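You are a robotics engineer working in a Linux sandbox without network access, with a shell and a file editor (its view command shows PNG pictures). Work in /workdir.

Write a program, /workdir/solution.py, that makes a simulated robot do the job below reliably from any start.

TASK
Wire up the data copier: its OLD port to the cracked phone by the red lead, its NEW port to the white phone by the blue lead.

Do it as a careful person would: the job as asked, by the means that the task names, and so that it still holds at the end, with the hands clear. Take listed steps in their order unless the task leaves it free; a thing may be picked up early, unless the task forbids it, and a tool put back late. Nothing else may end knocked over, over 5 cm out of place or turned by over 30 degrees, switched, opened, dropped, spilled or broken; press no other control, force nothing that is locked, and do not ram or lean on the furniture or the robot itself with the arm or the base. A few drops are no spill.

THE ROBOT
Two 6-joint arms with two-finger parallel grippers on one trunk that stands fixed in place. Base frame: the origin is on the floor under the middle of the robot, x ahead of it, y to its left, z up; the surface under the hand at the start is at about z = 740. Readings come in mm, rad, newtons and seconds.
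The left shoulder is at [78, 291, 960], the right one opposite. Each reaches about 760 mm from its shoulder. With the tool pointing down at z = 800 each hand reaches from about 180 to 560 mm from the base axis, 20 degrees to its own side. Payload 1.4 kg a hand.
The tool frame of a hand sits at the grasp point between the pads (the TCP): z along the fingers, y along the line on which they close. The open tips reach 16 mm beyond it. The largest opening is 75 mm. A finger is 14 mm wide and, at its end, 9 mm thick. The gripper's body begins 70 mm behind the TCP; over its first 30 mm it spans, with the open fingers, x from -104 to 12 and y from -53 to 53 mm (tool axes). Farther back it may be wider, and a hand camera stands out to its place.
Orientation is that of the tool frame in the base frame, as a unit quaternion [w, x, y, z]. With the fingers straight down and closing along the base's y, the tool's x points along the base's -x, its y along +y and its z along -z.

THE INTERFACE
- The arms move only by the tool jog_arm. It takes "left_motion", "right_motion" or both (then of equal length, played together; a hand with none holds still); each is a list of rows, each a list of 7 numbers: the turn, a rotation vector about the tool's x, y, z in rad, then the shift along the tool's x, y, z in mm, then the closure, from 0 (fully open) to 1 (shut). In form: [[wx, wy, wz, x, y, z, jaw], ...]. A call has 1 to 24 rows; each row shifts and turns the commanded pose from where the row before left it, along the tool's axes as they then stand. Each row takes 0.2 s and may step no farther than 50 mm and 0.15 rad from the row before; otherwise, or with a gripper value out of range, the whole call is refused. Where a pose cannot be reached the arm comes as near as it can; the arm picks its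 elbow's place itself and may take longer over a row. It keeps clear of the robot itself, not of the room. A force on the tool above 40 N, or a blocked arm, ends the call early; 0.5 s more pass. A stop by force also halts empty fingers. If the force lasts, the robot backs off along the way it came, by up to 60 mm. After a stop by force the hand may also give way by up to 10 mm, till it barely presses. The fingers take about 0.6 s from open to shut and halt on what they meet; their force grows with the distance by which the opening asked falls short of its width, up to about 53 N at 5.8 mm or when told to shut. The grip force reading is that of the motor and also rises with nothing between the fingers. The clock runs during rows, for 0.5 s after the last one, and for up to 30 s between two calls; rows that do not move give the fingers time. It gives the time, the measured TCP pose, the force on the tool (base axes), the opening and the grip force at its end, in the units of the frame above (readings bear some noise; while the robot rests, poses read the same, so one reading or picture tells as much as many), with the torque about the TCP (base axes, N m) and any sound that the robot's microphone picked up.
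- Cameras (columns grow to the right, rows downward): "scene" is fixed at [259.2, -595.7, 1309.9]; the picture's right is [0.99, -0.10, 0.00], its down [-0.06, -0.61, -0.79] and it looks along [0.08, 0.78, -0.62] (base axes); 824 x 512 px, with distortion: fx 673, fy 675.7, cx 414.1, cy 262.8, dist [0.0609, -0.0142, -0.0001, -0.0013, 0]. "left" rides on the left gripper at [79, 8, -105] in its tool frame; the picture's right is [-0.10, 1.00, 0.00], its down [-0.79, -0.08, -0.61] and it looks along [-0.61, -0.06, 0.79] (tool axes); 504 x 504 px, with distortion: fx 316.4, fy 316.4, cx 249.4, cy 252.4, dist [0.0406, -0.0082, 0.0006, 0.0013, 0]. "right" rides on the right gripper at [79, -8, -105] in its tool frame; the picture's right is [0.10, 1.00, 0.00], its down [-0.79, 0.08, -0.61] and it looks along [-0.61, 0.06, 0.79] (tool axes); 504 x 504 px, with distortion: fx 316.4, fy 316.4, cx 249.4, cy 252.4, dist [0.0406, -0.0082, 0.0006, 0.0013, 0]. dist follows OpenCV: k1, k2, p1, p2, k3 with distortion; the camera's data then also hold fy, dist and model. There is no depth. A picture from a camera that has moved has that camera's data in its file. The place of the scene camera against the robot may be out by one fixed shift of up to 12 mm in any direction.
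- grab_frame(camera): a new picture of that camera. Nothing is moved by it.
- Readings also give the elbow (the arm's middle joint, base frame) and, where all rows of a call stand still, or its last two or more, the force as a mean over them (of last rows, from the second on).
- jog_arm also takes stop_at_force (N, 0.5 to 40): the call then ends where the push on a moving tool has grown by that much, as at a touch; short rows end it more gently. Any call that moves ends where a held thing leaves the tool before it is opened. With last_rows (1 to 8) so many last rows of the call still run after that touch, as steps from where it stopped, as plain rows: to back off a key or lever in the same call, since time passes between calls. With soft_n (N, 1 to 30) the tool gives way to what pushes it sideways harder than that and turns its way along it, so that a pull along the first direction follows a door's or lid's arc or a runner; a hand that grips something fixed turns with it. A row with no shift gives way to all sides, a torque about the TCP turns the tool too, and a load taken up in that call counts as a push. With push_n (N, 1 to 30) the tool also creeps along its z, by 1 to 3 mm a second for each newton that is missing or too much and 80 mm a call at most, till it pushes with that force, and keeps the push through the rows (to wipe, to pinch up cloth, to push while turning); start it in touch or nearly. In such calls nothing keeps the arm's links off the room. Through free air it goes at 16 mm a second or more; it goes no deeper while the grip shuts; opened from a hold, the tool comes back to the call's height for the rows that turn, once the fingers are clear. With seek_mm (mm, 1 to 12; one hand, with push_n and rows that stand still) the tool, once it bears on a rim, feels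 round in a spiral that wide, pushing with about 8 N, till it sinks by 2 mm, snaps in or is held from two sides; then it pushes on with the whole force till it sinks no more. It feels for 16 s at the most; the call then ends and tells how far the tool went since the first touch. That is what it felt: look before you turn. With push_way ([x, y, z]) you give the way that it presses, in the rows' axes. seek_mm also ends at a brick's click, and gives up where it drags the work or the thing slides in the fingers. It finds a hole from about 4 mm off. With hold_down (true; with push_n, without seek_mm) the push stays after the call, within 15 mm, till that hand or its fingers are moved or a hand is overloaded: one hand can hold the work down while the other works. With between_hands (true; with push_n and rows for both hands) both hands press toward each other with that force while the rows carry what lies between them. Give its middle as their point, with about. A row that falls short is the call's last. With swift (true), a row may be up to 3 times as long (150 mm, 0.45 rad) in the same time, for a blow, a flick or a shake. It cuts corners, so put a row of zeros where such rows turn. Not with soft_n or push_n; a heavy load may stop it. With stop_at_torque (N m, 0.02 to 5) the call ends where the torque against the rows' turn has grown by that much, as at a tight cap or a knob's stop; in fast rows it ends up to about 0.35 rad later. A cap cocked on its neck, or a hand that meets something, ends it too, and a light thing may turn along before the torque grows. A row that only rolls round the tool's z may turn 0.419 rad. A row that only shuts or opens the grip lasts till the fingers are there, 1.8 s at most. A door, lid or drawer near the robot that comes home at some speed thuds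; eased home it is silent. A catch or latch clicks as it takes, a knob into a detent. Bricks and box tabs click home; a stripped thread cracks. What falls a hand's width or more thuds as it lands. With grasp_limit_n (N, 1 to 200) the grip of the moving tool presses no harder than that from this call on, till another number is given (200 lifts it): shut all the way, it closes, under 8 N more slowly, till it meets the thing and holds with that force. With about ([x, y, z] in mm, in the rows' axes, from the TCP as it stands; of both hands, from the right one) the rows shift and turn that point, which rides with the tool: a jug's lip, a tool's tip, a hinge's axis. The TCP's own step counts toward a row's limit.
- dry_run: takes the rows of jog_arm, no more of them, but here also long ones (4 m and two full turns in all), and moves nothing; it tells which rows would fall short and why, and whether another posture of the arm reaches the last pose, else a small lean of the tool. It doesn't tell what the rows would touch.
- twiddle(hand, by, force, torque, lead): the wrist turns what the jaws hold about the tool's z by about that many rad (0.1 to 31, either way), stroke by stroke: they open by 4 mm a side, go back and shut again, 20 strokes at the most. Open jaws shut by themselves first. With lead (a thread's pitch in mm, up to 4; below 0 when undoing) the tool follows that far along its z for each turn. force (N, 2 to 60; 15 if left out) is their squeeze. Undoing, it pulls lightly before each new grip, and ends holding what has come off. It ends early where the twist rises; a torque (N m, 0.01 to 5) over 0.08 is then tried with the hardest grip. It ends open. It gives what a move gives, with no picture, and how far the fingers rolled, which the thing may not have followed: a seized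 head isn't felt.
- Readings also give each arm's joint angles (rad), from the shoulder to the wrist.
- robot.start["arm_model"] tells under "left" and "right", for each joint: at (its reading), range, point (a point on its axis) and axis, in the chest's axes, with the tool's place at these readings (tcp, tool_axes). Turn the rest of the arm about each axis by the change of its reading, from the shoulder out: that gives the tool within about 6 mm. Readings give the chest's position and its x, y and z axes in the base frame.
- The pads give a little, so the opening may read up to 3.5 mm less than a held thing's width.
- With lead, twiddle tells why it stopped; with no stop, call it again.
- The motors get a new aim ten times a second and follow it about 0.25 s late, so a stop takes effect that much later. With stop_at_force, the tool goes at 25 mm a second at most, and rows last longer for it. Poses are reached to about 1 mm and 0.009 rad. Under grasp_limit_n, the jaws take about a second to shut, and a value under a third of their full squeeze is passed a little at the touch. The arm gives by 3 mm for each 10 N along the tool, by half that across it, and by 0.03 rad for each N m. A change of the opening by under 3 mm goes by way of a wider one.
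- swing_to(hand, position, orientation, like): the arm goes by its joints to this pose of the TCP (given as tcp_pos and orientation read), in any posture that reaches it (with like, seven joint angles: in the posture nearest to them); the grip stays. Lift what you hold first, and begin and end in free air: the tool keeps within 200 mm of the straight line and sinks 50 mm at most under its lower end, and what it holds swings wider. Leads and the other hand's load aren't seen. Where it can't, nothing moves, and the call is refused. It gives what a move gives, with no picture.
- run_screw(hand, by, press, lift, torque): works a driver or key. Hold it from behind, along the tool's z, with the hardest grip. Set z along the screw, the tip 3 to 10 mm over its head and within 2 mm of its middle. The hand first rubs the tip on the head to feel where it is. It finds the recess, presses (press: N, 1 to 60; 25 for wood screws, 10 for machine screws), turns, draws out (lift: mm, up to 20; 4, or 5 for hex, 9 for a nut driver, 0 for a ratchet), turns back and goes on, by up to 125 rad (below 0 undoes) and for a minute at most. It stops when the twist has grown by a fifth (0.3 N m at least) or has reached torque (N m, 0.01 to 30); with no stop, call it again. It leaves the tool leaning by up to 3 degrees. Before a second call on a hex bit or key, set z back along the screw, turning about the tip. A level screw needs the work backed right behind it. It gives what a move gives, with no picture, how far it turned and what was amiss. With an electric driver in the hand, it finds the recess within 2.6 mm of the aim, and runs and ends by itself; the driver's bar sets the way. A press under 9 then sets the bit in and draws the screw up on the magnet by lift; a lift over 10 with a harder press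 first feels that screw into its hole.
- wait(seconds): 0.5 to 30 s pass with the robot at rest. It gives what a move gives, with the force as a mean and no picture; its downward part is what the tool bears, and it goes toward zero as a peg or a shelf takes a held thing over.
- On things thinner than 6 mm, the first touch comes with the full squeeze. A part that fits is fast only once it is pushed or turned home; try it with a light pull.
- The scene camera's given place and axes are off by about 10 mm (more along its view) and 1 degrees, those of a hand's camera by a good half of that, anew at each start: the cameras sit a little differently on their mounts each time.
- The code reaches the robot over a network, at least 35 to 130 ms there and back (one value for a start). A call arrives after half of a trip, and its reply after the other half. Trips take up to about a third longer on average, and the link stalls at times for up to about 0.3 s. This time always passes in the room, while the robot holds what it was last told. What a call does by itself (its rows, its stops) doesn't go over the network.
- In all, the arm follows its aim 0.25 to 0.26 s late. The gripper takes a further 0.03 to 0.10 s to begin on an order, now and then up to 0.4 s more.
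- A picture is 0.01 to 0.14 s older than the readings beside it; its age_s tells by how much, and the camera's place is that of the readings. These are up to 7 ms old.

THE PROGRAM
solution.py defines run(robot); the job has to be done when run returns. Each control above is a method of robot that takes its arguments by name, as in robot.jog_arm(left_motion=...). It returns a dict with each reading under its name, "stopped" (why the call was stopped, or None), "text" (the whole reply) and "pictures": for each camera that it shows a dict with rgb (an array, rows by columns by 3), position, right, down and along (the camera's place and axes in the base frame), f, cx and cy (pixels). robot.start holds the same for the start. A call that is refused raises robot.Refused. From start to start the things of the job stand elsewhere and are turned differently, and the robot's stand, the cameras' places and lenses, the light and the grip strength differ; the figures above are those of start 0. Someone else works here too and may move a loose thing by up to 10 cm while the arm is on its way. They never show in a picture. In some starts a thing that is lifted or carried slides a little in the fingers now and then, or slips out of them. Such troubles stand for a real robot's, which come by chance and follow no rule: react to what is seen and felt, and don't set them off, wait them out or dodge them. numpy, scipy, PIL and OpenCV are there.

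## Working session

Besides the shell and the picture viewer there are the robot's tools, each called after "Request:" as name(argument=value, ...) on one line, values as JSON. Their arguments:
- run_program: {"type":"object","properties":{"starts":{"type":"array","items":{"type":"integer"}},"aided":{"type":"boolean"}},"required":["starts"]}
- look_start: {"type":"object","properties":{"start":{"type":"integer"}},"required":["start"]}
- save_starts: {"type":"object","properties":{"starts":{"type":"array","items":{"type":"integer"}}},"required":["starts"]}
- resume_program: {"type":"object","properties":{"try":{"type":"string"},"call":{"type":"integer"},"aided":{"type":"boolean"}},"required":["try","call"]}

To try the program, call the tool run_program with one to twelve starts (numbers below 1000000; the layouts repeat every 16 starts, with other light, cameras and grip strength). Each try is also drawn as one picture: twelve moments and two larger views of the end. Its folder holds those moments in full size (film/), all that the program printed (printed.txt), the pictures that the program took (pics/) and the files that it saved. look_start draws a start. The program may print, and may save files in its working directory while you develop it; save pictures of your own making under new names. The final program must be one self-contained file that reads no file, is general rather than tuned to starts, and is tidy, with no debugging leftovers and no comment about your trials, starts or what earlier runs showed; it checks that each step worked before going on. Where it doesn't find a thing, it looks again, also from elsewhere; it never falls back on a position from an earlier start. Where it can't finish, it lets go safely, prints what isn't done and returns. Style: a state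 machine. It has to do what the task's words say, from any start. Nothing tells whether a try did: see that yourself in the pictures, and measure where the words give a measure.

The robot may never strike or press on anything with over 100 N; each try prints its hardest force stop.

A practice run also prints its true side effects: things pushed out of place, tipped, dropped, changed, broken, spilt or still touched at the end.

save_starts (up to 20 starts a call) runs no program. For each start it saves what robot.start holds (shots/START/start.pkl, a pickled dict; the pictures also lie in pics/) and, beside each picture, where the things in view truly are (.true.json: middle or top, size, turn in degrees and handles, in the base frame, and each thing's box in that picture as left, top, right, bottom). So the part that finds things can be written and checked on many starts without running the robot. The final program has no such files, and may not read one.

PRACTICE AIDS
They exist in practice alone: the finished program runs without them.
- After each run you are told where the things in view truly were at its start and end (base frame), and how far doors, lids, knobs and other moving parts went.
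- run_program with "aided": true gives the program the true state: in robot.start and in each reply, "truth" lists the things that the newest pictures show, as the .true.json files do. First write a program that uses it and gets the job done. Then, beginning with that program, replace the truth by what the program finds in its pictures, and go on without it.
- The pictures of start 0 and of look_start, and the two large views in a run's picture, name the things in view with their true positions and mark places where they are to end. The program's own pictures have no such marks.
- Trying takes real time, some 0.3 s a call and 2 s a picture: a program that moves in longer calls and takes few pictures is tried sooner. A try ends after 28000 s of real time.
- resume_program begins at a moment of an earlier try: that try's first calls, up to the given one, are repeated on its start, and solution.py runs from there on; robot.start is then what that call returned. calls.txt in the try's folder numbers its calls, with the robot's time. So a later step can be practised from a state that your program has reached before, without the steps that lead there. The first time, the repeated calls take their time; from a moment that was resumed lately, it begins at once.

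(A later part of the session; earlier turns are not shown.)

```bash
cd /workdir; cat trace.py.txt vis.py models.py
```

```text
import pickle, time, numpy as np
np.set_printoptions(precision=1,suppress=True,linewidth=200)
def deg(v): return np.asarray(v)*[1,1,1,57.3,57.3,57.3]
class Trace:
    spy=None;fit=None;score=None;route=None;out=None
    def __call__(s,*a):
        if s.spy: print(f'c{len(s.spy.log)-1} p{s.spy.n}',*[round(x,2) if isinstance(x,float) else x for x in a],file=s.out,flush=True)
        else: print(*a)
    states={}
    def state(s,j,state):
        import copy
        s('STATE',state.__name__,j.name)
        if not s.spy:return
        job={k:v for k,v in vars(j).items() if k not in('robot','world','hands')};job['grip']=j.grip and tuple(j.grip)
        s.states[len(s.spy.log)-1]=copy.deepcopy(dict(state=state.__name__,job=job,world={k:v for k,v in vars(j.world).items() if k!='chains'},chains={k:vars(c) for k,c in j.world.chains.items()},hands={k:{a:b for a,b in vars(h).items() if a not in('robot','world','chain')} for k,h in j.hands.items()}))
    def truth(s,name):
        t=s.spy and s.spy.truth.get(name);return t and(*t['centre'],(t.get('yaw',0)+270)%360-180,t.get('tilt'))
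    def plug(s,w,name):
        k=PLUGS[name].kind;P=w.pose(name)
        s('   ',name,apply(P,((k.shell_length-k.length-8)/2,0,0)),Rot.from_matrix(P[:3,:3]).as_euler('ZYX',degrees=True),s.truth(name) or '')
    def grip(s,j):
        T=j.grip.tool;s('  grip',j.name,j.grip.side,'tilt',round(np.degrees(np.arcsin(-T[2,0]))),'turn',round(np.degrees(np.arctan2(-T[0,1],T[1,1]))),'stranded',j.stranded)
    def held(s,j):
        w=j.world;H=w.poses[j.name];r=s.spy.last
        s('   tip',deg(offset(w.port(j.name),w.tool()@j.tip())),'H',H[[0,2],3],round(np.degrees(np.arctan2(H[2,0],-H[0,0])),1),s.fit[2],s.score,'F',(np.array(r[w.side+'_contact_force'])@w.poses['copier'][:3,:3]).round(),(s.truth(j.name) or [''])[-1])
trace=Trace()
import numpy as np, cv2
from scipy.spatial import ConvexHull
from scipy.spatial.transform import Rotation as Rot

TABLE_Z = 740.0
DEGREE = np.pi / 180
TABLE_COLOUR = np.array([99, 131, 106], np.float32)  # pictures are balanced so that the green table looks like this

def rotation(vector):
    return cv2.Rodrigues(np.asarray(vector, float))[0]

def rotvec(matrix):
    return Rot.from_matrix(matrix).as_rotvec()

def frame(position=(0, 0, 0), axes=np.eye(3)):
    pose = np.eye(4)
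    pose[:3, :3], pose[:3, 3] = axes, position
    return pose

def axes_from(rows):
    """The rotation whose x, y and z axes are nearest to these three vectors."""
    return Rot.from_matrix(np.array(rows, float).T).as_matrix()

def inverse(pose):
    return frame(-pose[:3, :3].T @ pose[:3, 3], pose[:3, :3].T)

def apply(pose, points):
    return np.asarray(points, float) @ pose[:3, :3].T + pose[:3, 3]

def nudge(pose, step):
    """The pose shifted by step[:3] and turned by step[3:], both in its own axes."""
    return pose @ frame(step[:3], rotation(step[3:]))

def offset(pose, other):
    """The step that nudges pose into other."""
    between = inverse(pose) @ other
    return np.r_[between[:3, 3], rotvec(between[:3, :3])]

def level(x, y, z, yaw):
    return frame((x, y, z), rotation((0, 0, yaw)))

def yaw_of(pose):
    return float(np.arctan2(pose[1, 0], pose[0, 0]))

TABLE, UNKNOWN, METAL, BLACK, SCREEN, WHITE, RED, BLUE, FINGER, IGNORE = range(10)

def contrast_table():
    """For each pair of finishes, the mix of R, G and B that is higher on the first."""
    mix = np.zeros((10, 10, 3))
    def rule(firsts, seconds, weights):
        for a in firsts:
            for b in seconds:
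                mix[a, b], mix[b, a] = weights, np.negative(weights)
    grey = (1 / 3, 1 / 3, 1 / 3)
    rule([WHITE, METAL], [BLACK, FINGER], grey)
    rule([WHITE], [SCREEN], grey)
    rule([UNKNOWN], [FINGER], grey)
    rule([TABLE], [METAL, WHITE, SCREEN], (-0.8, 1.3, -0.5))
    rule([TABLE], [BLACK, FINGER], (-0.5, 1.2, -0.2))
    rule([RED], [TABLE, UNKNOWN, METAL, BLACK, SCREEN, WHITE, FINGER, BLUE], (0.6, -0.4, -0.2))
    rule([BLUE], [TABLE, UNKNOWN, METAL, BLACK, SCREEN, WHITE, FINGER], (-0.4, -0.35, 0.75))
    return mix

CONTRAST = contrast_table()

def box(xs, ys, zs, corner=0.0, bevel=0.0, upright=2):
    """Vertices of a box, its edges along one axis rounded by corner, the others by bevel."""
    spans = np.sort(np.array([xs, ys, zs], float), axis=1)
    a, b = [axis for axis in range(3) if axis != upright]
    arc = np.linspace(0, np.pi / 2, 4 if corner > 3 else 3 if corner else 1)
    levels = [(bevel, 0), (0.29 * bevel, 0.29 * bevel), (0, bevel)] if bevel else [(0, 0)]
    points = []
    for inset, drop in levels:
        for height in (spans[upright, 0] + drop, spans[upright, 1] - drop):
            for i, j in ((0, 0), (0, 1), (1, 0), (1, 1)):
                for angle in arc:
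                    point = np.full(3, height)
                    point[a] = spans[a, i] + (1 - 2 * i) * (corner - (corner - inset) * np.cos(angle))
                    point[b] = spans[b, j] + (1 - 2 * j) * (corner - (corner - inset) * np.sin(angle))
                    points.append(point)
    return np.array(points)

class Solid:
    def __init__(self, vertices, finish, weight=1.0):
        self.vertices, self.finish, self.weight = np.asarray(vertices, float), finish, weight
        self.planes = np.unique(ConvexHull(self.vertices).equations.round(5), axis=0)

class Picture:
    def __init__(self, shot):
        lens = np.array([[shot['f'], 0, shot['cx']], [0, shot.get('fy', shot['f']), shot['cy']], [0, 0, 1.]])
        self.focal, self.centre = lens[[0, 1], [0, 1]], lens[:2, 2]
        self.size = np.array(shot['rgb'].shape[1::-1])
        maps = cv2.initUndistortRectifyMap(lens, np.asarray(shot.get('dist', [0] * 5), float), None, lens, tuple(self.size), cv2.CV_32FC1)
        self.rgb = cv2.remap(np.asarray(shot['rgb'], np.float32), *maps, cv2.INTER_CUBIC, borderMode=cv2.BORDER_REPLICATE)
        self.rgb = cv2.GaussianBlur(self.rgb, (0, 0), 0.6)
        red, green, blue = cv2.split(self.rgb)
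        table = (green > 1.12 * red) & (green > 1.05 * blue) & (green > 25)
        if table.mean() > 0.03:
            self.rgb *= TABLE_COLOUR / np.median(self.rgb[table], axis=0)
        self.told = frame(shot['position'], axes_from([shot['right'], shot['down'], shot['along']]))
        red, green, blue = cv2.split(self.rgb)
        self.masks = {RED: (red > 1.65 * green + 8) & (red > 1.65 * blue + 8), BLUE: (blue > 1.5 * red + 8) & (blue > 1.22 * green + 6)}
    def project(self, points):
        return points[:, :2] / points[:, 2:] * self.focal + self.centre
    def rays(self, pixels):
        pixels = np.asarray(pixels, float).reshape(-1, 2)
        return np.c_[(pixels - self.centre) / self.focal, np.ones(len(pixels))]
    def sample(self, pixels):
        pixels = pixels.astype(np.float32)
        return cv2.remap(self.rgb, pixels[..., 0], pixels[..., 1], cv2.INTER_LINEAR, borderMode=cv2.BORDER_REPLICATE)

def cast(picture, camera, things, pixels):
    """What each pixel shows: the index of the thing and of its solid, its finish and its depth."""
    rays = picture.rays(pixels)
    sink = -(rays @ camera[2, :3])
    depth = np.where(sink > 0.02, (camera[2, 3] - TABLE_Z + 0.3) / np.maximum(sink, 0.02), 1e5)
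    finish = np.where(depth < 1e5, TABLE, UNKNOWN)
    owner = np.full((len(rays), 2), -1)
    for t, (solids, pose) in enumerate(things):
        to_thing = inverse(pose) @ camera
        to_camera, ways = inverse(to_thing), rays @ to_thing[:3, :3].T
        for s, solid in enumerate(solids):
            corners = apply(to_camera, solid.vertices)
            near = np.arange(len(rays))
            if corners[:, 2].max() < 1: continue
            if corners[:, 2].min() > 1:
                outline = picture.project(corners)
                near = np.flatnonzero(((pixels >= outline.min(0)) & (pixels <= outline.max(0))).all(1))
            slope = ways[near] @ solid.planes[:, :3].T
            reach = -(solid.planes[:, :3] @ to_thing[:3, 3] + solid.planes[:, 3]) / np.where(slope == 0, 1e-9, slope)
            enter, leave = np.where(slope < 0, reach, 0).max(1), np.where(slope >= 0, reach, 1e6).min(1)
            hit = (enter <= leave) & (enter < depth[near])
            depth[near[hit]], finish[near[hit]], owner[near[hit]] = enter[hit], solid.finish, (t, s)
    return owner, finish, depth

def outline_points(picture, camera, things, wanted, spacing=3.0):
    """Points on the visible outlines of the wanted things, with the contrast that each should show."""
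    found = []
    for t in wanted:
        solids, pose = things[t]
        to_camera = inverse(camera) @ pose
        for s, solid in enumerate(solids):
            corners = apply(to_camera, solid.vertices)
            if not solid.weight or corners[:, 2].min() < 15:
                continue
            flat = picture.project(corners)
            ring = cv2.convexHull(flat.astype(np.float32), returnPoints=False).ravel()
            after = np.roll(ring, -1)
            sides = flat[after] - flat[ring]
            lengths = np.maximum(np.linalg.norm(sides, axis=1), 1e-6)
            ends = np.cumsum(lengths)
            marks = np.arange(spacing / 2, min(ends[-1], 4000), spacing)
            k = np.searchsorted(ends, marks)
            share = 1 - (ends[k] - marks) / lengths[k]
            z0, z1 = corners[ring[k], 2], corners[after[k], 2]
            share = (share * z0 / (share * z0 + (1 - share) * z1))[:, None]
            local = solid.vertices[ring[k]] * (1 - share) + solid.vertices[after[k]] * share
            normal = np.c_[sides[k, 1], -sides[k, 0]] / lengths[k, None]
            found.append(np.c_[local, picture.project(apply(to_camera, local)), normal, np.tile([t, s, solid.weight], (len(k), 1)), ring[k], after[k], share])
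    found = np.vstack(found) if found else np.zeros((0, 13))
    found = found[((found[:, 3:5] > 4) & (found[:, 3:5] < picture.size - 5)).all(1)]
    pixel, normal, n = found[:, 3:5], found[:, 5:7], len(found)
    along = normal[:, ::-1] * (1, -1)
    probes = [pixel - 0.3 * normal, pixel + 0.3 * normal, pixel + 0.3 * normal + 1.5 * along, pixel + 0.3 * normal - 1.5 * along, pixel + 3 * normal, pixel - 3 * normal]
    owner, finish, depth = cast(picture, camera, things, np.vstack(probes))
    owner, finish, depth = owner.reshape(6, n, 2), finish.reshape(6, n), depth.reshape(6, n)
    finish[(finish == TABLE) & (depth > depth[0] + 260)] = UNKNOWN
    mix = CONTRAST[finish[0], finish[1]]
    keep = (owner[0] == found[:, 7:9]).all(1) & mix.any(1) & (finish[2] == finish[1]) & (finish[3] == finish[1])
    keep &= ~((owner[1:, :, 0] != owner[0, :, 0]) & (owner[1:, :, 0] >= 0) & (depth[1:] < depth[0] - 3)).any(0)
    for colour, mask in picture.masks.items():
        stray = cv2.dilate(mask.astype(np.uint8), np.ones((5, 5), np.uint8))[pixel[:, 1].round().astype(int), pixel[:, 0].round().astype(int)] > 0
        keep &= ~stray | (finish == colour).any(0)
    found[(finish[4] != finish[1]) | (finish[5] != finish[0]), 9] *= 0.4
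    found = found[keep]
    return dict(local=found[:, :3], pixel=found[:, 3:5], normal=found[:, 5:7], thing=found[:, 7].astype(int), solid=found[:, 8].astype(int), weight=found[:, 9], mix=mix[keep], bary=found[:, 10:13])

def find_edges(picture, points, reach):
    """For each outline point, how far along its normal the edge lies, and how sure that is."""
    steps = np.arange(-reach - 1, reach + 1.01, 0.5)
    normal = points['normal']
    line = points['pixel'][:, None] + steps[None, :, None] * normal[:, None]
    along = (normal[:, ::-1] * (1, -1))[:, None]
    colours = (picture.sample(line) + picture.sample(line + along) + picture.sample(line - along)) / 3
    profile = np.einsum('nkc,nc->nk', colours, points['mix'])
    fall, steps = profile[:, :-2] - profile[:, 2:], steps[1:-1]
    peak = (fall[:, 1:-1] >= fall[:, :-2]) & (fall[:, 1:-1] > fall[:, 2:])
    score = np.where(peak, np.clip(fall[:, 1:-1], 0, 25), 0) * np.exp(-(steps[1:-1] / reach) ** 2)
    k, n = score.argmax(1) + 1, np.arange(len(fall))
    before, top, after = fall[n, k - 1], fall[n, k], fall[n, k + 1]
    shift = steps[k] + 0.25 * (before - after) / np.minimum(before - 2 * top + after, -1e-6)
    sure = np.where(score.max(1) > 0, np.clip((top - 2.0) / 6.0, 0, 1), 0)
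    return np.where(sure > 0, shift, 0), sure

def edge_slopes(picture, points_in_camera, normal):
    """How the edge's place along its normal changes as the point moves in the camera's axes."""
    x, y, z = points_in_camera.T
    n = normal * picture.focal
    return np.c_[n[:, 0] / z, n[:, 1] / z, -(n[:, 0] * x + n[:, 1] * y) / z ** 2]

def best_shift(picture, points, reach):
    """The shift in the picture at which the outline fits best."""
    smooth = cv2.GaussianBlur(picture.rgb, (0, 0), 1.2)
    gx, gy = cv2.Sobel(smooth, -1, 1, 0, scale=0.125), cv2.Sobel(smooth, -1, 0, 1, scale=0.125)
    r = int(reach)
    gx, gy = [cv2.copyMakeBorder(g, r, r, r, r, cv2.BORDER_CONSTANT) for g in (gx, gy)]
    total = np.zeros((2 * r + 1, 2 * r + 1), np.float32)
    for (u, v), (nx, ny), mix in zip(points['pixel'].round().astype(int), points['normal'].astype(np.float32), points['mix'].astype(np.float32)):
        window = np.s_[v:v + 2 * r + 1, u:u + 2 * r + 1]
        dx, dy = gx[window] @ mix, gy[window] @ mix
        total += np.clip(-(dx * nx + dy * ny) - np.abs(dx * ny - dy * nx), 0, 5)
    v, u = np.unravel_index(total.argmax(), total.shape)
    return np.array([u - r, v - r])
from vis import *
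from collections import namedtuple

def span(middle, half):
    return middle - half, middle + half

def copier_solids():
    """Origin: on the table under the middle of the port face; x points into the device."""
    solids = [Solid(box((0, 88.8), span(0, 64.8), (0, 59.9), 1.5, 1.5), BLACK, 0.5),
              Solid(box((-0.05, 0), span(0, 63.4), (2.0, 58.6)), WHITE)]
    for y, colour in ((32, RED), (-32, BLUE)):
        solids += [Solid(box((-0.1, 0), span(y, 25.0), (21.1, 56.6), 2.8, upright=0), colour),
                   Solid(box((-0.15, 0), span(y, 22.9), (23.2, 54.5), 1.5, upright=0), WHITE),
                   Solid(box((-0.2, 0), span(y, 6.7), span(38.8, 2.9)), BLACK, 3),
                   Solid(box((-0.2, 0), span(y, 15), (3.5, 20.2)), IGNORE, 0),
                   Solid(box((3.7, 29.3), span(y, 24.7), (59.9, 60), 2.5), colour)]
    return solids

def phone_solids(finish):
    """A phone in its holder. Origin: on the table under its port; x points into the phone."""
    solids = [Solid(box((6.5, 153.6), span(0, 45.5), (0, 6.2)), METAL, 0.3),
              Solid(box((14.5, 140), span(0, 29.5), (6.2, 27.2)), BLACK),
              Solid(box((0, 155.5), span(0, 37.8), (27.2, 40.6), 9.9, 1.5), finish),
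              Solid(box((3.8, 149.8), span(0, 34.1), (40.6, 40.7)), SCREEN)]
    if finish == BLACK:
        solids += [Solid(box((-0.1, 0), span(0, 5.8), span(33.7, 3.0)), WHITE, 3),
                   Solid(box((-0.2, 0), span(0, 4.3), span(33.7, 1.3)), BLACK, 3)]
    else:
        solids += [Solid(box((-0.2, 0), span(0, 5.0), span(33.7, 1.85)), BLACK, 5)]
    for side in (1, -1):
        solids += [Solid(box((66.3, 104.8), (side * 38.2, side * 44.7), (6.2, 37.3)), BLACK),
                   Solid(box((69.4, 91.3), (side * 45.5, side * 67.7), (0, 3.2)), METAL)]
    return solids

def plate_solids():
    """The plate on which the arms stand, in the chest's frame; its front is cut into pieces that fit into a view."""
    heights = (-101.5, -41.5)
    front = [Solid(box((145, 159), span(y, 35), heights), BLACK, 0.3) for y in range(-385, 420, 70)]
    return [Solid(box((-160, 145), span(0, 420), heights), BLACK, 0)] + front

PlugKind = namedtuple('PlugKind', 'length width height shell_length shell_width shell_height grip')
WIDE = PlugKind(30, 17, 9, 10, 12, 4.5, 21)
SMALL = PlugKind(26, 13, 8, 8, 8.3, 2.6, 11)

def plug_solids(kind, colour):
    """Origin: the middle of the shoulder between body and metal shell; x points to the tip."""
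    turn = np.arange(10) * np.pi / 5
    def rod(x0, r0, x1, r1):
        return np.vstack([np.c_[np.full(10, x), r * np.cos(turn), r * np.sin(turn)] for x, r in ((x0, r0), (x1, r1))])
    return [Solid(box((-kind.length, 0), span(0, kind.width / 2), span(0, kind.height / 2), 2.4, 2.4, upright=0), colour),
            Solid(box((0, kind.shell_length), span(0, kind.shell_width / 2), span(0, kind.shell_height / 2)), METAL, 0.3),
            Solid(rod(-kind.length, 3.3, -kind.length - 8, 2.5), colour, 0.5),
            Solid(rod(-kind.length - 8, 2.6, -kind.length - 14, 3.0), colour, 0)]

FINGER_SECTIONS = [(16, 7, -5.3, 2.7), (-11, 7, -26, 7.4), (-55, 7, -57, 25.2), (-58, 7, -104, 25)]

def hand_solids(opening):
    """The fingers, from sections (z, rear x, front x, thickness), and the gripper's body, in the tool frame."""
    solids = [Solid(box((-104, 12), (-65, 65), (-110, -55)), IGNORE, 0)]
    for side in (1, -1):
        for i in range(3):
            corners = [(x, side * (opening / 2 + y), z) for z, rear, front, thick in FINGER_SECTIONS[i:i + 2]
                       for x in (rear, front) for y in (0, thick)]
            solids.append(Solid(corners, FINGER, (1, 0.3, 0)[i]))
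    return solids
```

```bash
cd /workdir; cat arm.py world.py
```

```text
from vis import *
class Chain:
    """Forward and inverse kinematics of one arm."""
    def __init__(self, start, side):
        model = start['arm_model'][side]
        self.live = [i for i, (low, high) in enumerate(model['range']) if high > low]
        chest = frame(start['chest position'], axes_from(start['chest axes']))
        self.points = apply(chest, np.array(model['point'])[self.live])
        self.axes = np.array(model['axis'])[self.live] @ chest[:3, :3].T
        self.axes /= np.linalg.norm(self.axes, axis=1)[:, None]
        self.zero = np.array(model['at'])[self.live]
        self.limits = np.array(model['range'])[self.live]
        self.tool = chest @ frame(model['tcp'], axes_from(model['tool_axes']))
    def walk(self, joints):
        moved, points, axes = np.eye(4), [], []
        for point, axis, angle in zip(self.points, self.axes, joints - self.zero):
            points.append(apply(moved, point))
            axes.append(moved[:3, :3] @ axis)
            turn = rotation(axis * angle)
            moved = moved @ frame(point - turn @ point, turn)
        return moved @ self.tool, np.array(points), np.array(axes)
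    def pose(self, joints):
        return self.walk(joints)[0]
    def jacobian(self, joints):
        """The tool's pose and its motion, in its own axes, for each joint's turn."""
        tool, points, axes = self.walk(joints)
        return tool, np.hstack([np.cross(axes, tool[:3, 3] - points) @ tool[:3, :3], axes @ tool[:3, :3]]).T
    def facing(self, point):
        """A middling posture whose arm points toward this place."""
        now, wanted = self.tool[:2, 3] - self.points[0, :2], point[:2] - self.points[0, :2]
        turn = np.arctan2(now[0] * wanted[1] - now[1] * wanted[0], now @ wanted)
        return np.array([self.zero[0] + turn * self.axes[0, 2], 0.6, 1.6, 0.5, 1.57, 0.0])
    def solve(self, target, guess):
        joints, scale = np.array(guess, float), np.array([1, 1, 1, 200, 200, 200])
        for _ in range(30):
            tool, slopes = self.jacobian(joints)
            error, slopes = offset(tool, target) * scale, slopes * scale[:, None]
            if np.abs(error).max() < 0.01:
                break
            step = np.linalg.solve(slopes.T @ slopes + 25 * np.eye(6), slopes.T @ error)
            joints += step * min(1, 0.3 / np.abs(step).max())
        return joints, float(np.abs(error).max())
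from vis import *
from models import *
from arm import *
import copy
from collections import namedtuple

Plug = namedtuple('Plug', 'kind colour device port partner')
PLUGS = {
    'wide red plug': Plug(WIDE, RED, 'copier', (0, 32, 38.8), 'small red plug'),
    'small red plug': Plug(SMALL, RED, 'cracked phone', (0, 0, 33.7), 'wide red plug'),
    'wide blue plug': Plug(WIDE, BLUE, 'copier', (0, -32, 38.8), 'small blue plug'),
    'small blue plug': Plug(SMALL, BLUE, 'white phone', (0, 0, 33.7), 'wide blue plug'),
}
DEVICES = ('copier', 'cracked phone', 'white phone')
SIDES = ('left', 'right')
SOLIDS = {'plate': plate_solids(), 'copier': copier_solids(),
          'cracked phone': phone_solids(BLACK), 'white phone': phone_solids(WHITE),
          **{name: plug_solids(plug.kind, plug.colour) for name, plug in PLUGS.items()}}
ARM_PARTS = [(side, part) for side in SIDES for part in ('joints', 'base', 'play', 'mount')]
BLOCKS = {name: np.arange(6 * i, 6 * i + 6) for i, name in enumerate([*ARM_PARTS, *SOLIDS])}


def spread(mm, degrees):
    """Standard deviations of a pose, from one or three numbers each for shift and turn."""
    return np.r_[np.broadcast_to(mm, 3), np.broadcast_to(degrees, 3) * DEGREE]


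PLAY = spread(1.2, 0.25)


def carry_over(pose):
    """Turns a small step of a frame into the step of another that sits at pose within it."""
    back = inverse(pose)
    matrix = np.kron(np.eye(2), back[:3, :3])
    matrix[:3, 3:] = np.cross(back[:3, 3], back[:3, :3].T).T
    return matrix


def told_pose(reply, side):
    w, x, y, z = reply[side + '_orientation']
    return frame(reply[side + '_tcp_pos'], Rot.from_quat([x, y, z, w]).as_matrix())


class World:
    """One Kalman filter over the arms' errors, the cameras' mounts and the poses of the things.

    The pose of the held plug is kept in the frame of the tool at work, all others in the base frame.
    """

    def __init__(self, start):
        self.chains = {side: Chain(start, side) for side in SIDES}
        self.side, self.held, self.seated, self.last_tool = 'right', None, set(), None
        self.poses, self.joints, self.joint_errors, self.openings = {}, {}, {}, {}
        self.doubt = np.eye(6 * len(BLOCKS))
        self.place('plate', frame(start['chest position']), spread(2, 0.1))
        for side, chain in self.chains.items():
            self.joints[side], self.joint_errors[side] = chain.zero, np.zeros(6)
            self.forget((side, 'joints'), np.full(6, 2.5 * DEGREE))
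            self.place((side, 'base'), frame(chain.points[0]), spread(8, 1.5))
            self.place((side, 'play'), np.eye(4), PLAY)
            mount = inverse(told_pose(start, side)) @ Picture(start['pictures'][side]).told
            self.place((side, 'mount'), mount, spread((5, 5, 9), 0.6))
            self.follow(side, start)

    def copy(self):
        """A twin on which a guess can be tried."""
        twin = copy.copy(self)
        twin.poses, twin.joint_errors, twin.doubt = dict(self.poses), dict(self.joint_errors), self.doubt.copy()
        return twin

    def adopt(self, twin):
        vars(self).update(vars(twin))

    def forget(self, name, sigma):
        self.doubt[BLOCKS[name]] = self.doubt[:, BLOCKS[name]] = 0
        self.loosen(name, sigma)

    def loosen(self, name, sigma):
        self.doubt[BLOCKS[name], BLOCKS[name]] += sigma ** 2

    def place(self, name, pose, sigma):
        self.poses[name] = pose
        self.forget(name, sigma)

    def follow(self, side, reply):
        """Takes in an arm's readings; the farther it went, the less its last play tells."""
        joints = np.array(reply[side + '_joint angles'])[self.chains[side].live]
        kept, play = 0.9 * np.exp(-np.abs(joints - self.joints[side]).max() / 0.3), (side, 'play')
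        self.joints[side], self.openings[side] = joints, reply[side + '_width']
        self.poses[play] = nudge(np.eye(4), kept * offset(np.eye(4), self.poses[play]))
        self.doubt[BLOCKS[play]] *= kept
        self.doubt[:, BLOCKS[play]] *= kept
        self.loosen(play, PLAY * np.sqrt(1 - kept ** 2))

    def stand(self, side):
        """How the arm truly stands against its model."""
        return self.poses[side, 'base'] @ frame(-self.chains[side].points[0])

    def tool(self, side=None, joints=None):
        """The true pose of a tool, by default of the one at work and as it now stands."""
        side = side or self.side
        joints = self.joints[side] if joints is None else joints
        return self.stand(side) @ self.chains[side].pose(joints + self.joint_errors[side]) @ self.poses[side, 'play']

    def camera(self):
        return self.tool() @ self.poses[self.side, 'mount']

    def pose(self, name):
        return self.tool() @ self.poses[name] if name == self.held else self.poses[name]

    def port(self, name):
        """The pose of this plug when it is home."""
        return self.poses[PLUGS[name].device] @ frame(PLUGS[name].port)

    def joints_for(self, side, tool):
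        """The joint readings at which the tool truly has this pose, and how far they miss it."""
        chain, target = self.chains[side], inverse(self.stand(side)) @ tool @ inverse(self.poses[side, 'play'])
        joints, miss = chain.solve(target, chain.facing(target[:3, 3]))
        return joints - self.joint_errors[side], miss

    def scene(self):
        """The names of the known things, and their solids and poses."""
        names = [name for name in SOLIDS if name in self.poses]
        things = [(SOLIDS[name], self.pose(name)) for name in names]
        return names + ['hand'], things + [(hand_solids(self.openings[self.side]), self.tool())]

    def outline(self, picture, wanted, spacing):
        names, things = self.scene()
        indices = [names.index(name) for name in wanted if name in names]
        points = outline_points(picture, self.camera(), things, indices, spacing)
        points['name'] = np.array(names)[points['thing']]
        return points

    def slopes(self, picture, points):
        """How each outline point moves along its normal with each number of the filter."""
        side, tool, to_camera = self.side, self.tool(), inverse(self.camera())
        by_tool = np.zeros((6, len(self.doubt)))
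        by_tool[:, BLOCKS[side, 'joints']] = self.chains[side].jacobian(self.joints[side] + self.joint_errors[side])[1]
        by_tool[:, BLOCKS[side, 'base']] = carry_over(inverse(self.poses[side, 'base']) @ tool)
        by_tool[:, BLOCKS[side, 'play']] = np.eye(6)
        by_arm = carry_over(self.poses[side, 'mount']) @ by_tool
        slopes = np.zeros((len(points['name']), len(self.doubt)))
        for name in sorted(set(points['name'])):
            mine = np.flatnonzero(points['name'] == name)
            pose = to_camera @ (tool if name == 'hand' else self.pose(name))
            seen = apply(pose, points['local'][mine])
            slope = edge_slopes(picture, seen, points['normal'][mine])
            by_camera = -np.c_[slope, np.cross(seen, slope)]
            if name not in ('hand', self.held):
                slopes[mine] = by_camera @ by_arm
            slopes[np.ix_(mine, BLOCKS[side, 'mount'])] = by_camera
            if name != 'hand':
                slope = slope @ pose[:3, :3]
                slopes[np.ix_(mine, BLOCKS[name])] = np.c_[slope, np.cross(points['local'][mine], slope)]
        return slopes

    def shift(self, step):
        for side in SIDES:
            self.joint_errors[side] = self.joint_errors[side] + step[BLOCKS[side, 'joints']]
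        for name in self.poses:
            self.poses[name] = nudge(self.poses[name], step[BLOCKS[name]])

    def fit(self, picture, wanted, search=0, reaches=(5, 3, 2, 2)):
        """Fits the outlines of the wanted things to the picture; gives their weight and the share that fits.

        With search, the outline is first shifted as a whole by up to that many pixels. A plug is
        fitted alone, with the camera held still, and its blurred rim may be wider or narrower all round.
        """
        alone = wanted[0] in PLUGS
        free = BLOCKS[wanted[0]] if alone else np.arange(BLOCKS[DEVICES[-1]][-1] + 1)
        prior = np.eye(len(free) + 1) * (4 if alone else 1e6)
        prior[:-1, :-1] = np.linalg.inv(self.doubt[np.ix_(free, free)])
        gone, whole = np.zeros(len(prior)), np.zeros(len(self.doubt))
        for reach in ([None] if search else []) + list(reaches):
            points = self.outline(picture, wanted, (2.0 if alone else 3.0) if reach else 5.0)
            if len(points['name']) < 8:
                return 0.0, 0.0
            if reach:
                errors, sure = find_edges(picture, points, reach)
            else:
                errors, sure, reach = points['normal'] @ best_shift(picture, points, search), 1.0, 10
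            slopes, step = np.c_[self.slopes(picture, points)[:, free], np.ones(len(errors))], np.zeros(len(gone))
            for turn in range(5):
                outlier = ((errors - slopes @ step) / (0.3 * reach)) ** 2 if turn else 0
                weights = points['weight'] * sure / (1 + outlier) / (0.5 * reach) ** 2
                knowledge = prior + slopes.T @ (slopes * weights[:, None])
                step = np.linalg.solve(knowledge, slopes.T @ (weights * errors) - prior @ gone)
            gone[:-1] += step[:-1]
            whole[free] = step[:-1]
            self.shift(whole)
        self.doubt[np.ix_(free, free)] = np.linalg.inv(knowledge)[:-1, :-1]
        fits = (np.abs(errors - slopes @ step) < 1.0) & (sure > 0.3)
        trace.last = points, errors - slopes @ step, sure
        return float(points['weight'].sum()), float(np.average(fits, weights=points['weight']))
```

```bash
cd /workdir; cat sight.py plan.py
```

```text
from world import *

LYING = spread((5, 5, 0.7), (5, 3, 12))
IN_PORT = spread((3, 0.5, 0.5), 1.5)
IN_HAND = spread(1.5, 0.5)
SLID = spread((6, 1.5, 6), (0.7, 12, 0.7))


def on_height(picture, camera, pixels, z):
    """Where the rays through these pixels meet a level plane."""
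    ways = picture.rays(pixels) @ camera[:3, :3].T
    return camera[:3, 3] + ways * ((z - camera[2, 3]) / np.minimum(ways[:, 2], -1e-3))[:, None]


def silhouette(picture, pose, solids):
    """A mask of the pixels that these solids cover, at this pose in the camera's frame."""
    mask = np.zeros(picture.size[::-1], np.uint8)
    for solid in solids:
        corners = apply(pose, solid.vertices)
        if corners[:, 2].min() > 5:
            cv2.fillConvexPoly(mask, cv2.convexHull((picture.project(corners) * 8).round().astype(np.int32)), 1, shift=3)
    return mask > 0


def copier_guesses(picture, camera):
    """Poses of the copier that would explain its red OLD and blue NEW label side by side, the best first."""
    cell, found = 4.0, []
    grid = np.stack([*np.mgrid[-120:121, -120:121] * cell, np.full((241, 241), 60.0)], axis=-1)
    for yaw in np.arange(36) * np.pi / 18:
        table = level(450, -80, TABLE_Z, yaw)
        seen = apply(inverse(camera) @ table, grid.reshape(-1, 3))
        pixels = np.where(seen[:, 2:] > 50, picture.project(seen), -9).reshape(241, 241, 2).astype(np.float32)
        red, blue = (cv2.blur(cv2.remap(picture.masks[colour].astype(np.float32), pixels, None, cv2.INTER_LINEAR), (13, 7))
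                     for colour in (RED, BLUE))
        pairs = np.roll(red, -8, axis=1) * np.roll(blue, 8, axis=1)
        best = np.unravel_index(pairs.argmax(), pairs.shape)
        found.append((pairs[best], table @ frame((grid[best][0] - 16.5, grid[best][1], 0))))
    guesses = []
    for score, pose in sorted(found, key=lambda guess: -guess[0]):
        if score > 0.04 and all(np.linalg.norm(offset(pose, other) * (1, 1, 0, 0, 0, 50)) > 35 for other in guesses):
            guesses.append(pose)
    return guesses[:3]


def best_guess(world, picture, name, poses, sigma, search=0, reaches=(6, 4, 3, 2, 2)):
    """Fits a thing from each of these poses; gives the best score and the world that goes with it."""
    best = 0.0, world
    for pose in poses:
        twin = world.copy()
        twin.place(name, pose, sigma)
        weight, share = twin.fit(picture, [name], search, reaches)
        best = max(best, (share * weight / (weight + 3), twin), key=lambda tried: tried[0])
    return best


def sight_hand(world, picture):
    """Finds how the camera truly sits on its hand from the outline of the fingers; tells whether that worked."""
    mount, tried = (world.side, 'mount'), []
    for depth in (0, 7, -7, 14, -14, 21, -21):
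        twin = world.copy()
        twin.poses[mount] = world.poses[mount] @ frame((0, 0, depth))
        tried.append((twin.fit(picture, ['hand'], 55, (10, 6, 4, 3, 2, 2))[1], twin))
    share, twin = max(tried, key=lambda guess: guess[0])
    trace('hand', world.side, share, deg(offset(world.poses[mount], twin.poses[mount])))
    if share > 0.7:
        world.adopt(twin)
    return share > 0.7


def sight_devices(world, picture):
    """Finds the devices that are not yet known: the copier by its labels, the phones in the row beside it."""
    if 'copier' not in world.poses:
        guesses = copier_guesses(picture, world.camera())
        score, twin = best_guess(world, picture, 'copier', guesses, spread((30, 30, 0.01), (0.01, 0.01, 6)), 10, (8, 6, 4, 3, 2, 2))
        trace('copier', score)
        if score < 0.55:
            return
        world.adopt(twin)
    for way in (1, -1):
        row = [world.poses['copier'] @ frame((0, way * y, 0)) for y in range(135, 300, 50)]
        known = [name for name in DEVICES[1:] if name in world.poses]
        if any(way * offset(world.poses['copier'], world.poses[name])[1] > 0 for name in known):
            continue
        tried = {name: best_guess(world, picture, name, row, spread((15, 25, 0.01), (0.01, 0.01, 2)), 25, (4, 3, 2, 2))
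                 for name in DEVICES[1:]}
        name = max(tried, key=lambda name: tried[name][0])
        trace(name, [round(t[0], 2) for t in tried.values()], name in tried[name][1].poses and deg(offset(tried[name][1].poses['copier'], tried[name][1].poses[name])))
        if name not in known and tried[name][0] > max(0.6, min(score for score, _ in tried.values()) + 0.1):
            world.adopt(tried[name][1])


def sight_plate(world, picture):
    """Measures where the edge of the arms' plate runs against the devices."""
    twin = world.copy()
    weight, share = twin.fit(picture, ['plate'], 35, (10, 5, 3, 2))
    trace('plate', weight, share, (inverse(world.poses['plate']) @ world.poses['copier'])[:2, 3], (inverse(twin.poses['plate']) @ twin.poses['copier'])[:2, 3])
    if weight > 5 and share > 0.6:
        world.adopt(twin)


def register(world, picture):
    """Finds the camera's true pose from the devices; tells whether that worked.

    If the readings mislead, they are trusted less and less, and the pose at the last picture is tried as well.
    """
    play = world.side, 'play'
    for name in DEVICES:
        world.loosen(name, spread((0.15, 0.15, 0), (0, 0, 0.05)))
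    points = world.outline(picture, DEVICES, 8.0)
    if points['weight'].sum() < 10:
        return False
    slopes = world.slopes(picture, points)
    guesses = [(surprise, world.tool()) for surprise in (0, 4, 10)]
    if world.last_tool is not None and np.linalg.norm(offset(world.last_tool, world.tool())) < 25:
        guesses.insert(2, (3, world.last_tool))
    for surprise, tool in guesses:
        twin = world.copy()
        twin.poses[play] = world.poses[play] @ inverse(world.tool()) @ tool
        twin.loosen(play, surprise * PLAY)
        doubt = np.sqrt(np.percentile(np.sum(slopes @ twin.doubt * slopes, axis=1), 80))
        search = np.clip(2.5 * doubt, 6, 90)
        weight, share = twin.fit(picture, DEVICES, search, (12, 8, 5, 3, 2, 2) if search > 20 else (5, 3, 2, 2))
        trace.fit = round(search), round(weight), round(share, 2)
        if share > 0.62:
            world.adopt(twin)
            world.last_tool = world.tool()
            if surprise: trace('  surprise', surprise, trace.fit)
            return True
    trace('not registered', trace.fit)
    return False


def plug_patches(world, picture, colour):
    """The mask of a lead's colour, and the middles of those patches that are too thick for its cord."""
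    camera, mask = world.camera(), picture.masks[colour].copy()
    printed = [solid for solid in SOLIDS['copier'] if solid.finish in (RED, BLUE, IGNORE)]
    mask &= ~silhouette(picture, inverse(camera) @ world.poses['copier'], printed)
    for name in world.seated:
        mask &= ~silhouette(picture, inverse(camera) @ world.poses[name], SOLIDS[name])
    depth = (on_height(picture, camera, np.c_[columns, rows], TABLE_Z + 5) - camera[:3, 3]) @ camera[:3, 2]
    radius = cv2.distanceTransform(mask.astype(np.uint8), cv2.DIST_L2, 5)[rows, columns] * depth / picture.focal[0]
    thick = np.zeros(mask.shape, np.uint8)
    thick[rows, columns] = (radius > 4.0) & (depth < 480)
    middles = cv2.connectedComponentsWithStats(cv2.dilate(thick, np.ones((3, 3), np.uint8)))[3]
    return mask, middles[1:]


def lying_guesses(world, picture, name, mask, pixel):
    """The two poses on the table in which the plug best explains the patch at this pixel."""
    kind, camera, solids = PLUGS[name].kind, world.camera(), SOLIDS[name]
    middle, scored = on_height(picture, camera, pixel, TABLE_Z + kind.height / 2)[0], []
    for yaw in np.arange(24) * np.pi / 12:
        pose = level(*middle, yaw) @ frame((kind.length / 2, 0, 0))
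        body, shell, tail = (silhouette(picture, inverse(camera) @ pose, part) for part in (solids[:1], solids[1:2], solids[2:]))
        cover = [np.count_nonzero(mask & part) / (np.count_nonzero(part) + 3) for part in (body, tail & ~body, shell & ~body)]
        scored.append((cover[0] + 0.3 * cover[1] - 0.2 * cover[2], pose))
    return [pose for score, pose in sorted(scored, key=lambda guess: -guess[0])[:2] if score > 0.6]


def in_view(world, picture, name):
    """Whether the whole plug lies within the picture."""
    corners = apply(inverse(world.camera()) @ world.pose(name), np.vstack([solid.vertices for solid in SOLIDS[name][:3]]))
    pixels = picture.project(corners)
    return corners[:, 2].min() > 20 and pixels.min() > 4 and (pixels < picture.size - 5).all()


def sight_lying(world, picture, colour):
    """Finds the plugs of a lead that lie on the table; gives the names of those that were seen well."""
    loose = [name for name, plug in PLUGS.items() if plug.colour == colour and name not in (world.held, *world.seated)]
    bare = world.copy()
    for name in loose:
        bare.poses.pop(name, None)
    mask, patches = plug_patches(bare, picture, colour)
    found = {}
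    for pixel in patches:
        tried = [(*best_guess(bare, picture, name, lying_guesses(bare, picture, name, mask, pixel), LYING), name) for name in loose]
        score, twin, name = max(tried, key=lambda guess: guess[0])
        if score > 0.3: trace(' patch', pixel.round(), [(n, round(s, 2)) for s, _, n in tried])
        if score > found.get(name, (0.66,))[0] and in_view(twin, picture, name):
            found[name] = score, twin.poses[name]
    for name, (_, pose) in found.items():
        world.place(name, pose, LYING)
        trace.plug(world, name)
    return set(found)


def sight_near(world, picture, name, pose, sigma, search=0):
    """Fits a plug that should be near this pose; tells whether it is there."""
    score, twin = best_guess(world, picture, name, [pose], sigma, search, (4, 3, 2, 2))
    trace.score = round(score, 2)
    if score > 0.62:
        world.adopt(twin)
    return score > 0.62
from sight import *
from functools import lru_cache
from itertools import islice, product

TILTS = (28, 34, 40, 22, 46, 15, 8, 4, 0, -8, -15, -22)  # of the fingers toward the plug's tip, the best first
CRAMPED = (-19, 33.5)  # tilt and place of the grip for a port so near that the camera must pass over the plate
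# A finger's outline (x, z, thickness) as it meets things, which is bulkier than it looks.
FINGER_STEPS = [(7, -58, 25), (7, -12.5, 10), (7, 17, 9), (-7, 17, 9), (-7, 5.3, 10), (-31.3, 5.3, 10), (-31.3, -12.5, 16),
                (-49.5, -12.5, 16), (-49.5, -32, 25), (-104, -32, 25), (-104, -58, 25)]
APPROACH = ((-10, 0, 18), (-8, 0, 7), (-6, 0, 1), (-4, 0, 0))  # places of the tip before its port
OPEN = 36.0        # the opening with which the fingers come down round a plug
LEAD_SPAN = 370.0  # between the shoulders of a taut lead
Grip = namedtuple('Grip', 'side tool')  # which arm, and the tool's pose in the plug's frame


def leaning(position, yaw, tilt):
    """A tool pose with the fingers pointing down, leaning by tilt toward the direction yaw."""
    return frame(position, rotation((0, 0, yaw)) @ rotation((0, -tilt, 0)) @ np.diag([-1.0, 1, -1]))


def raised(pose, height):
    return frame((0, 0, height)) @ pose


def laid_flat(pose, kind):
    """The pose in which a plug would lie on the table under this one."""
    return level(*pose[:2, 3], TABLE_Z + kind.height / 2, yaw_of(pose))


def grips(kind, turns=(0,)):
    """Ways to hold a plug by its sides with the fingertips level with its underside, the best first."""
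    styles = [(tilt, kind.grip) for tilt in TILTS] + [CRAMPED]
    for turn, (tilt, back), side in product(turns, styles, SIDES):
        sine, cosine = np.sin(tilt * DEGREE), np.cos(tilt * DEGREE)
        tool = leaning((-back - 16 * sine, 0, 17 * cosine + 7 * abs(sine) - kind.height / 2), 0, tilt * DEGREE)
        yield Grip(side, level(-kind.length / 2, 0, 0, turn * DEGREE) @ frame((kind.length / 2, 0, 0)) @ tool)


@lru_cache(maxsize=None)
def hand_balls(opening):
    """Balls (x, y, z, radius) in the tool frame that cover the fingers, and others for the rest of the hand."""
    def line(first, last, count, radius):
        return np.c_[np.linspace(first, last, count), np.full(count, radius)]
    fingers = []
    for side, outer in product((1, -1), (0, 1)):
        corners = [(x, side * (opening / 2 + outer * thickness), z) for x, z, thickness in FINGER_STEPS]
        fingers += [line(a, b, 10, 0) for a, b in zip(corners, corners[1:])]
    body = [line((-90, y, z), (0, y, z), 7, 12) for y in (-45, 45) for z in (-75, -90)]
    body += [line((-44, 0, -100), (-44, 0, -175), 5, 34), line((0, 0, -122), (70, 0, -122), 7, 12)]
    body += [line((86, -8, -114), (86, 8, -114), 2, 17)]
    return np.vstack(fingers), np.vstack(body)


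def obstacles(world, side, ignored=None):
    """Boxes (pose, lowest corner, highest corner) of which this arm must keep clear."""
    idle = world.tool(SIDES[side == 'left'])
    boxes = [(world.poses['plate'], (-170, -430, -900), (160, 425, -40)), (idle, (-120, -80, -300), (115, 80, 35))]
    if 'copier' in world.poses:
        boxes += [(world.poses['copier'], (0, -65, 0), (89, 65, 60)), (world.poses['copier'], (-600, 430, 0), (600, 600, 900))]
    for name in DEVICES[1:]:
        if name in world.poses:
            boxes += [(world.poses[name], (0, -38, 0), (156, 38, 40.7)), (world.poses[name], (66, -46, 0), (105, 46, 38))]
    return boxes + [(world.poses[name], (-50, -9, -5), (0, 9, 5)) for name in world.seated if name != ignored]


def clearance(boxes, balls):
    gaps = []
    for pose, low, high in boxes:
        local = apply(inverse(pose), balls[:, :3])
        beyond = np.maximum(low - local, local - high)
        gaps.append((np.linalg.norm(beyond.clip(0), axis=1) + beyond.max(1).clip(max=0) - balls[:, 3]).min())
    return min(gaps)


def hand_clearance(boxes, tool, opening):
    """The least gap between the hand and the boxes or the table; the fingertips may touch the table."""
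    fingers, body = (np.c_[apply(tool, balls[:, :3]), balls[:, 3]] for balls in hand_balls(round(opening)))
    above = min((body[:, 2] - body[:, 3]).min() - TABLE_Z - 8, fingers[:, 2].min() - TABLE_Z + 8)
    return min(above, clearance(boxes, np.vstack([fingers, body])))


def arm_clearance(world, boxes, side, joints):
    """The least gap between the forearm or wrist and the boxes."""
    links = apply(world.stand(side), world.chains[side].walk(joints + world.joint_errors[side])[1])
    middles = np.vstack([np.linspace(links[2], links[3], 6), links[4]])
    return clearance(boxes, np.c_[middles, np.full(len(middles), 45)])


def reachable(world, side, tools, opening, ignored=None, gap=1.0, spare=0.1):
    """Whether the arm can take all these tool poses, clear of everything and with some joint travel to spare.

    A nearly straight elbow counts as lack of travel, since the arm can then neither reach on nor measure well.
    """
    boxes, (low, high) = obstacles(world, side, ignored), world.chains[side].limits.T
    if any(hand_clearance(boxes, tool, opening) < gap for tool in tools):
        return False
    for tool in tools:
        joints, miss = world.joints_for(side, tool)
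        if miss > 0.5 or min((joints - low).min(), (high - joints).min(), (joints[2] - 0.2) / 3) < spare:
            return False
        if arm_clearance(world, boxes, side, joints) < 0:
            return False
    return True


def can_grasp(world, name, pose, grip, gap=4.0):
    """Whether a plug at this pose can be taken, or let go, with this grip."""
    tool = pose @ grip.tool
    return reachable(world, grip.side, [tool, raised(tool, 25), raised(tool, 55)], OPEN, name, gap)


def can_insert(world, name, grip, gap=0.0, spare=0.1):
    """Whether a plug held with this grip can be pushed home and let go."""
    home, shell = world.port(name) @ grip.tool, frame((-PLUGS[name].kind.shell_length, 0, 0))
    way = [world.port(name) @ frame(place) @ shell @ grip.tool for place in APPROACH]
    return reachable(world, grip.side, [home, *way, raised(home, 40)], 28, name, gap, spare)


def direct_grips(world, name):
    """The grips with which this plug can be pushed home: first those with room to spare, then the tight ones."""
    ranked = []
    for grip in grips(PLUGS[name].kind):
        if can_insert(world, name, grip, -1.0):
            faults = [not can_insert(world, name, grip, gap, spare) for gap, spare in ((1, 0.1), (2.5, 0.1), (-1, 0.2))]
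            ranked.append((sum(faults), grip))
    least = min((faults for faults, _ in ranked), default=0)
    return [grip for faults, grip in sorted(ranked, key=lambda entry: entry[0]) if faults <= least + 1]


def handy_places(world, name):
    """Places on the table in front of the devices from which the plug can be taken straight to its port."""
    plug, direct = PLUGS[name], direct_grips(world, name)
    others = [world.poses[other] for other in PLUGS if other != name and other in world.poses]
    places = [laid_flat(world.port(name) @ level(x, y, 0, turn * DEGREE), plug.kind)
              for turn, x, y in product((0, -25, 25, -45), (-60, -95, -130, -165), range(-160, 200, 40))]
    places.sort(key=lambda place: np.linalg.norm(offset(world.port(name), place) * (1, 1, 0, 0, 0, 120)))
    for place in places:
        if any(np.linalg.norm(apply(place, (-15, 0, 0))[:2] - apply(other, (-25, 0, 0))[:2]) < 60 for other in others):
            continue
        shifted = [place @ frame(step) for step in ((-10, 8, 0), (-10, -8, 0), (10, 0, 0))]
        if any(all(can_grasp(world, name, pose, grip) for pose in shifted) for grip in direct):
            yield place


def choose_grip(world, name, pose):
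    """A grip for the plug at this pose: one that serves for its port, or else one that can move it."""
    for grip in direct_grips(world, name):
        if can_grasp(world, name, pose, grip):
            return grip
    places = None
    for grip in grips(PLUGS[name].kind, (0, 180, -25, 25, 155, 205, -45, 45)):
        if can_grasp(world, name, pose, grip):
            places = list(islice(handy_places(world, name), 12)) if places is None else places
            if any(can_grasp(world, name, place, grip) for place in places):
                return grip
    return None


def tow_pose(world, grip, stranded, position):
    """A tool pose to which to carry one end of a lead so that the other, now at position, is drawn into the open."""
    copier, kind = world.poses['copier'], PLUGS[stranded].kind
    for drawn, turn in product(range(60, 220, 30), (90, 80, 100, -90, -80, -100, 70, 110)):
        along = level(*position[:2], TABLE_Z + kind.height / 2, yaw_of(copier) + turn * DEGREE)
        arrives, end = along @ level(drawn, 0, 0, np.pi), apply(along, (drawn + LEAD_SPAN, 0, 70))
        if not -195 < apply(inverse(copier), arrives[:3, 3])[0] < -55 or apply(inverse(copier), end)[0] > -40:
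            continue
        short = along @ level(drawn - 50, 0, 0, np.pi)
        if not all(any(can_grasp(world, stranded, pose, way) for way in grips(kind, (0, 180))) for pose in (short, arrives)):
            continue
        for swing in (45, 20, 70, 0, 90):
            tool = level(*end, yaw_of(copier) + np.sign(turn) * swing * DEGREE) @ grip.tool
            if reachable(world, grip.side, [tool], 20, gap=10):
                return tool
    return None


def view_poses(world, point, distance, sides):
    """Arms and tool poses, one for each heading, that show a point on the table above the fingers."""
    ahead = yaw_of(world.poses['copier']) if 'copier' in world.poses else np.arctan2(point[1], point[0])
    for side, turn in product(sides, (0, -40, 40, -75, 75)):
        in_tool = apply(world.poses[side, 'mount'], (0, -0.3 * distance, distance))
        for tilt in (15, 28, 0, 40, -12):
            tool = leaning(point, ahead + turn * DEGREE, tilt * DEGREE) @ frame(-in_tool)
            if reachable(world, side, [tool], 75, gap=15):
                yield side, tool
                break


def route(world, side, goal, opening):
    """Joint waypoints by which the arm gets to the goal's joints, over whatever stands in the way."""
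    boxes, (low, high) = obstacles(world, side), world.chains[side].limits.T

    def gap(joints):
        tool = world.tool(side, joints)
        gaps = [hand_clearance(boxes, tool, opening), arm_clearance(world, boxes, side, joints)]
        if world.held and side == world.side:
            gaps.append(clearance(boxes, np.c_[apply(tool @ world.poses[world.held], [(0, 0, 0), (6, 0, 0)]), (8, 6)]))
        return min(gaps)

    def over(joints, height, out):
        tool = world.tool(side, joints)
        lifted = frame((out, 0, max(0, height - tool[2, 3]))) @ tool
        return np.clip(world.joints_for(side, lifted)[0], low + 0.03, high - 0.03)

    def margin(way):
        stops = [start] + way
        line = np.vstack([np.linspace(a, b, 12) for a, b in zip(stops, stops[1:])])
        gone = np.abs(line - start).max(1), np.abs(line - goal).max(1)
        wanted = np.minimum(10, np.minimum(gap(start) - 2 + 25 * gone[0], gap(goal) - 2 + 25 * gone[1]))
        return min(gap(joints) - least for joints, least in zip(line, wanted))

    start, tried = world.joints[side], []
    for height, out in product(TABLE_Z + np.array([62, 90, 130, 180, 240]), (0, 35, 80)):
        way = [over(start, TABLE_Z + 62, 0), over(start, height, out), over(goal, height, out), over(goal, TABLE_Z + 62, 0), goal]
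        tried.append((margin(way), way))
        if tried[-1][0] >= 0:
            break
    trace.route = len(tried), round(max(m for m, _ in tried), 1)
    best, way = max(tried, key=lambda option: option[0])
    return way if best > -8 else None
```

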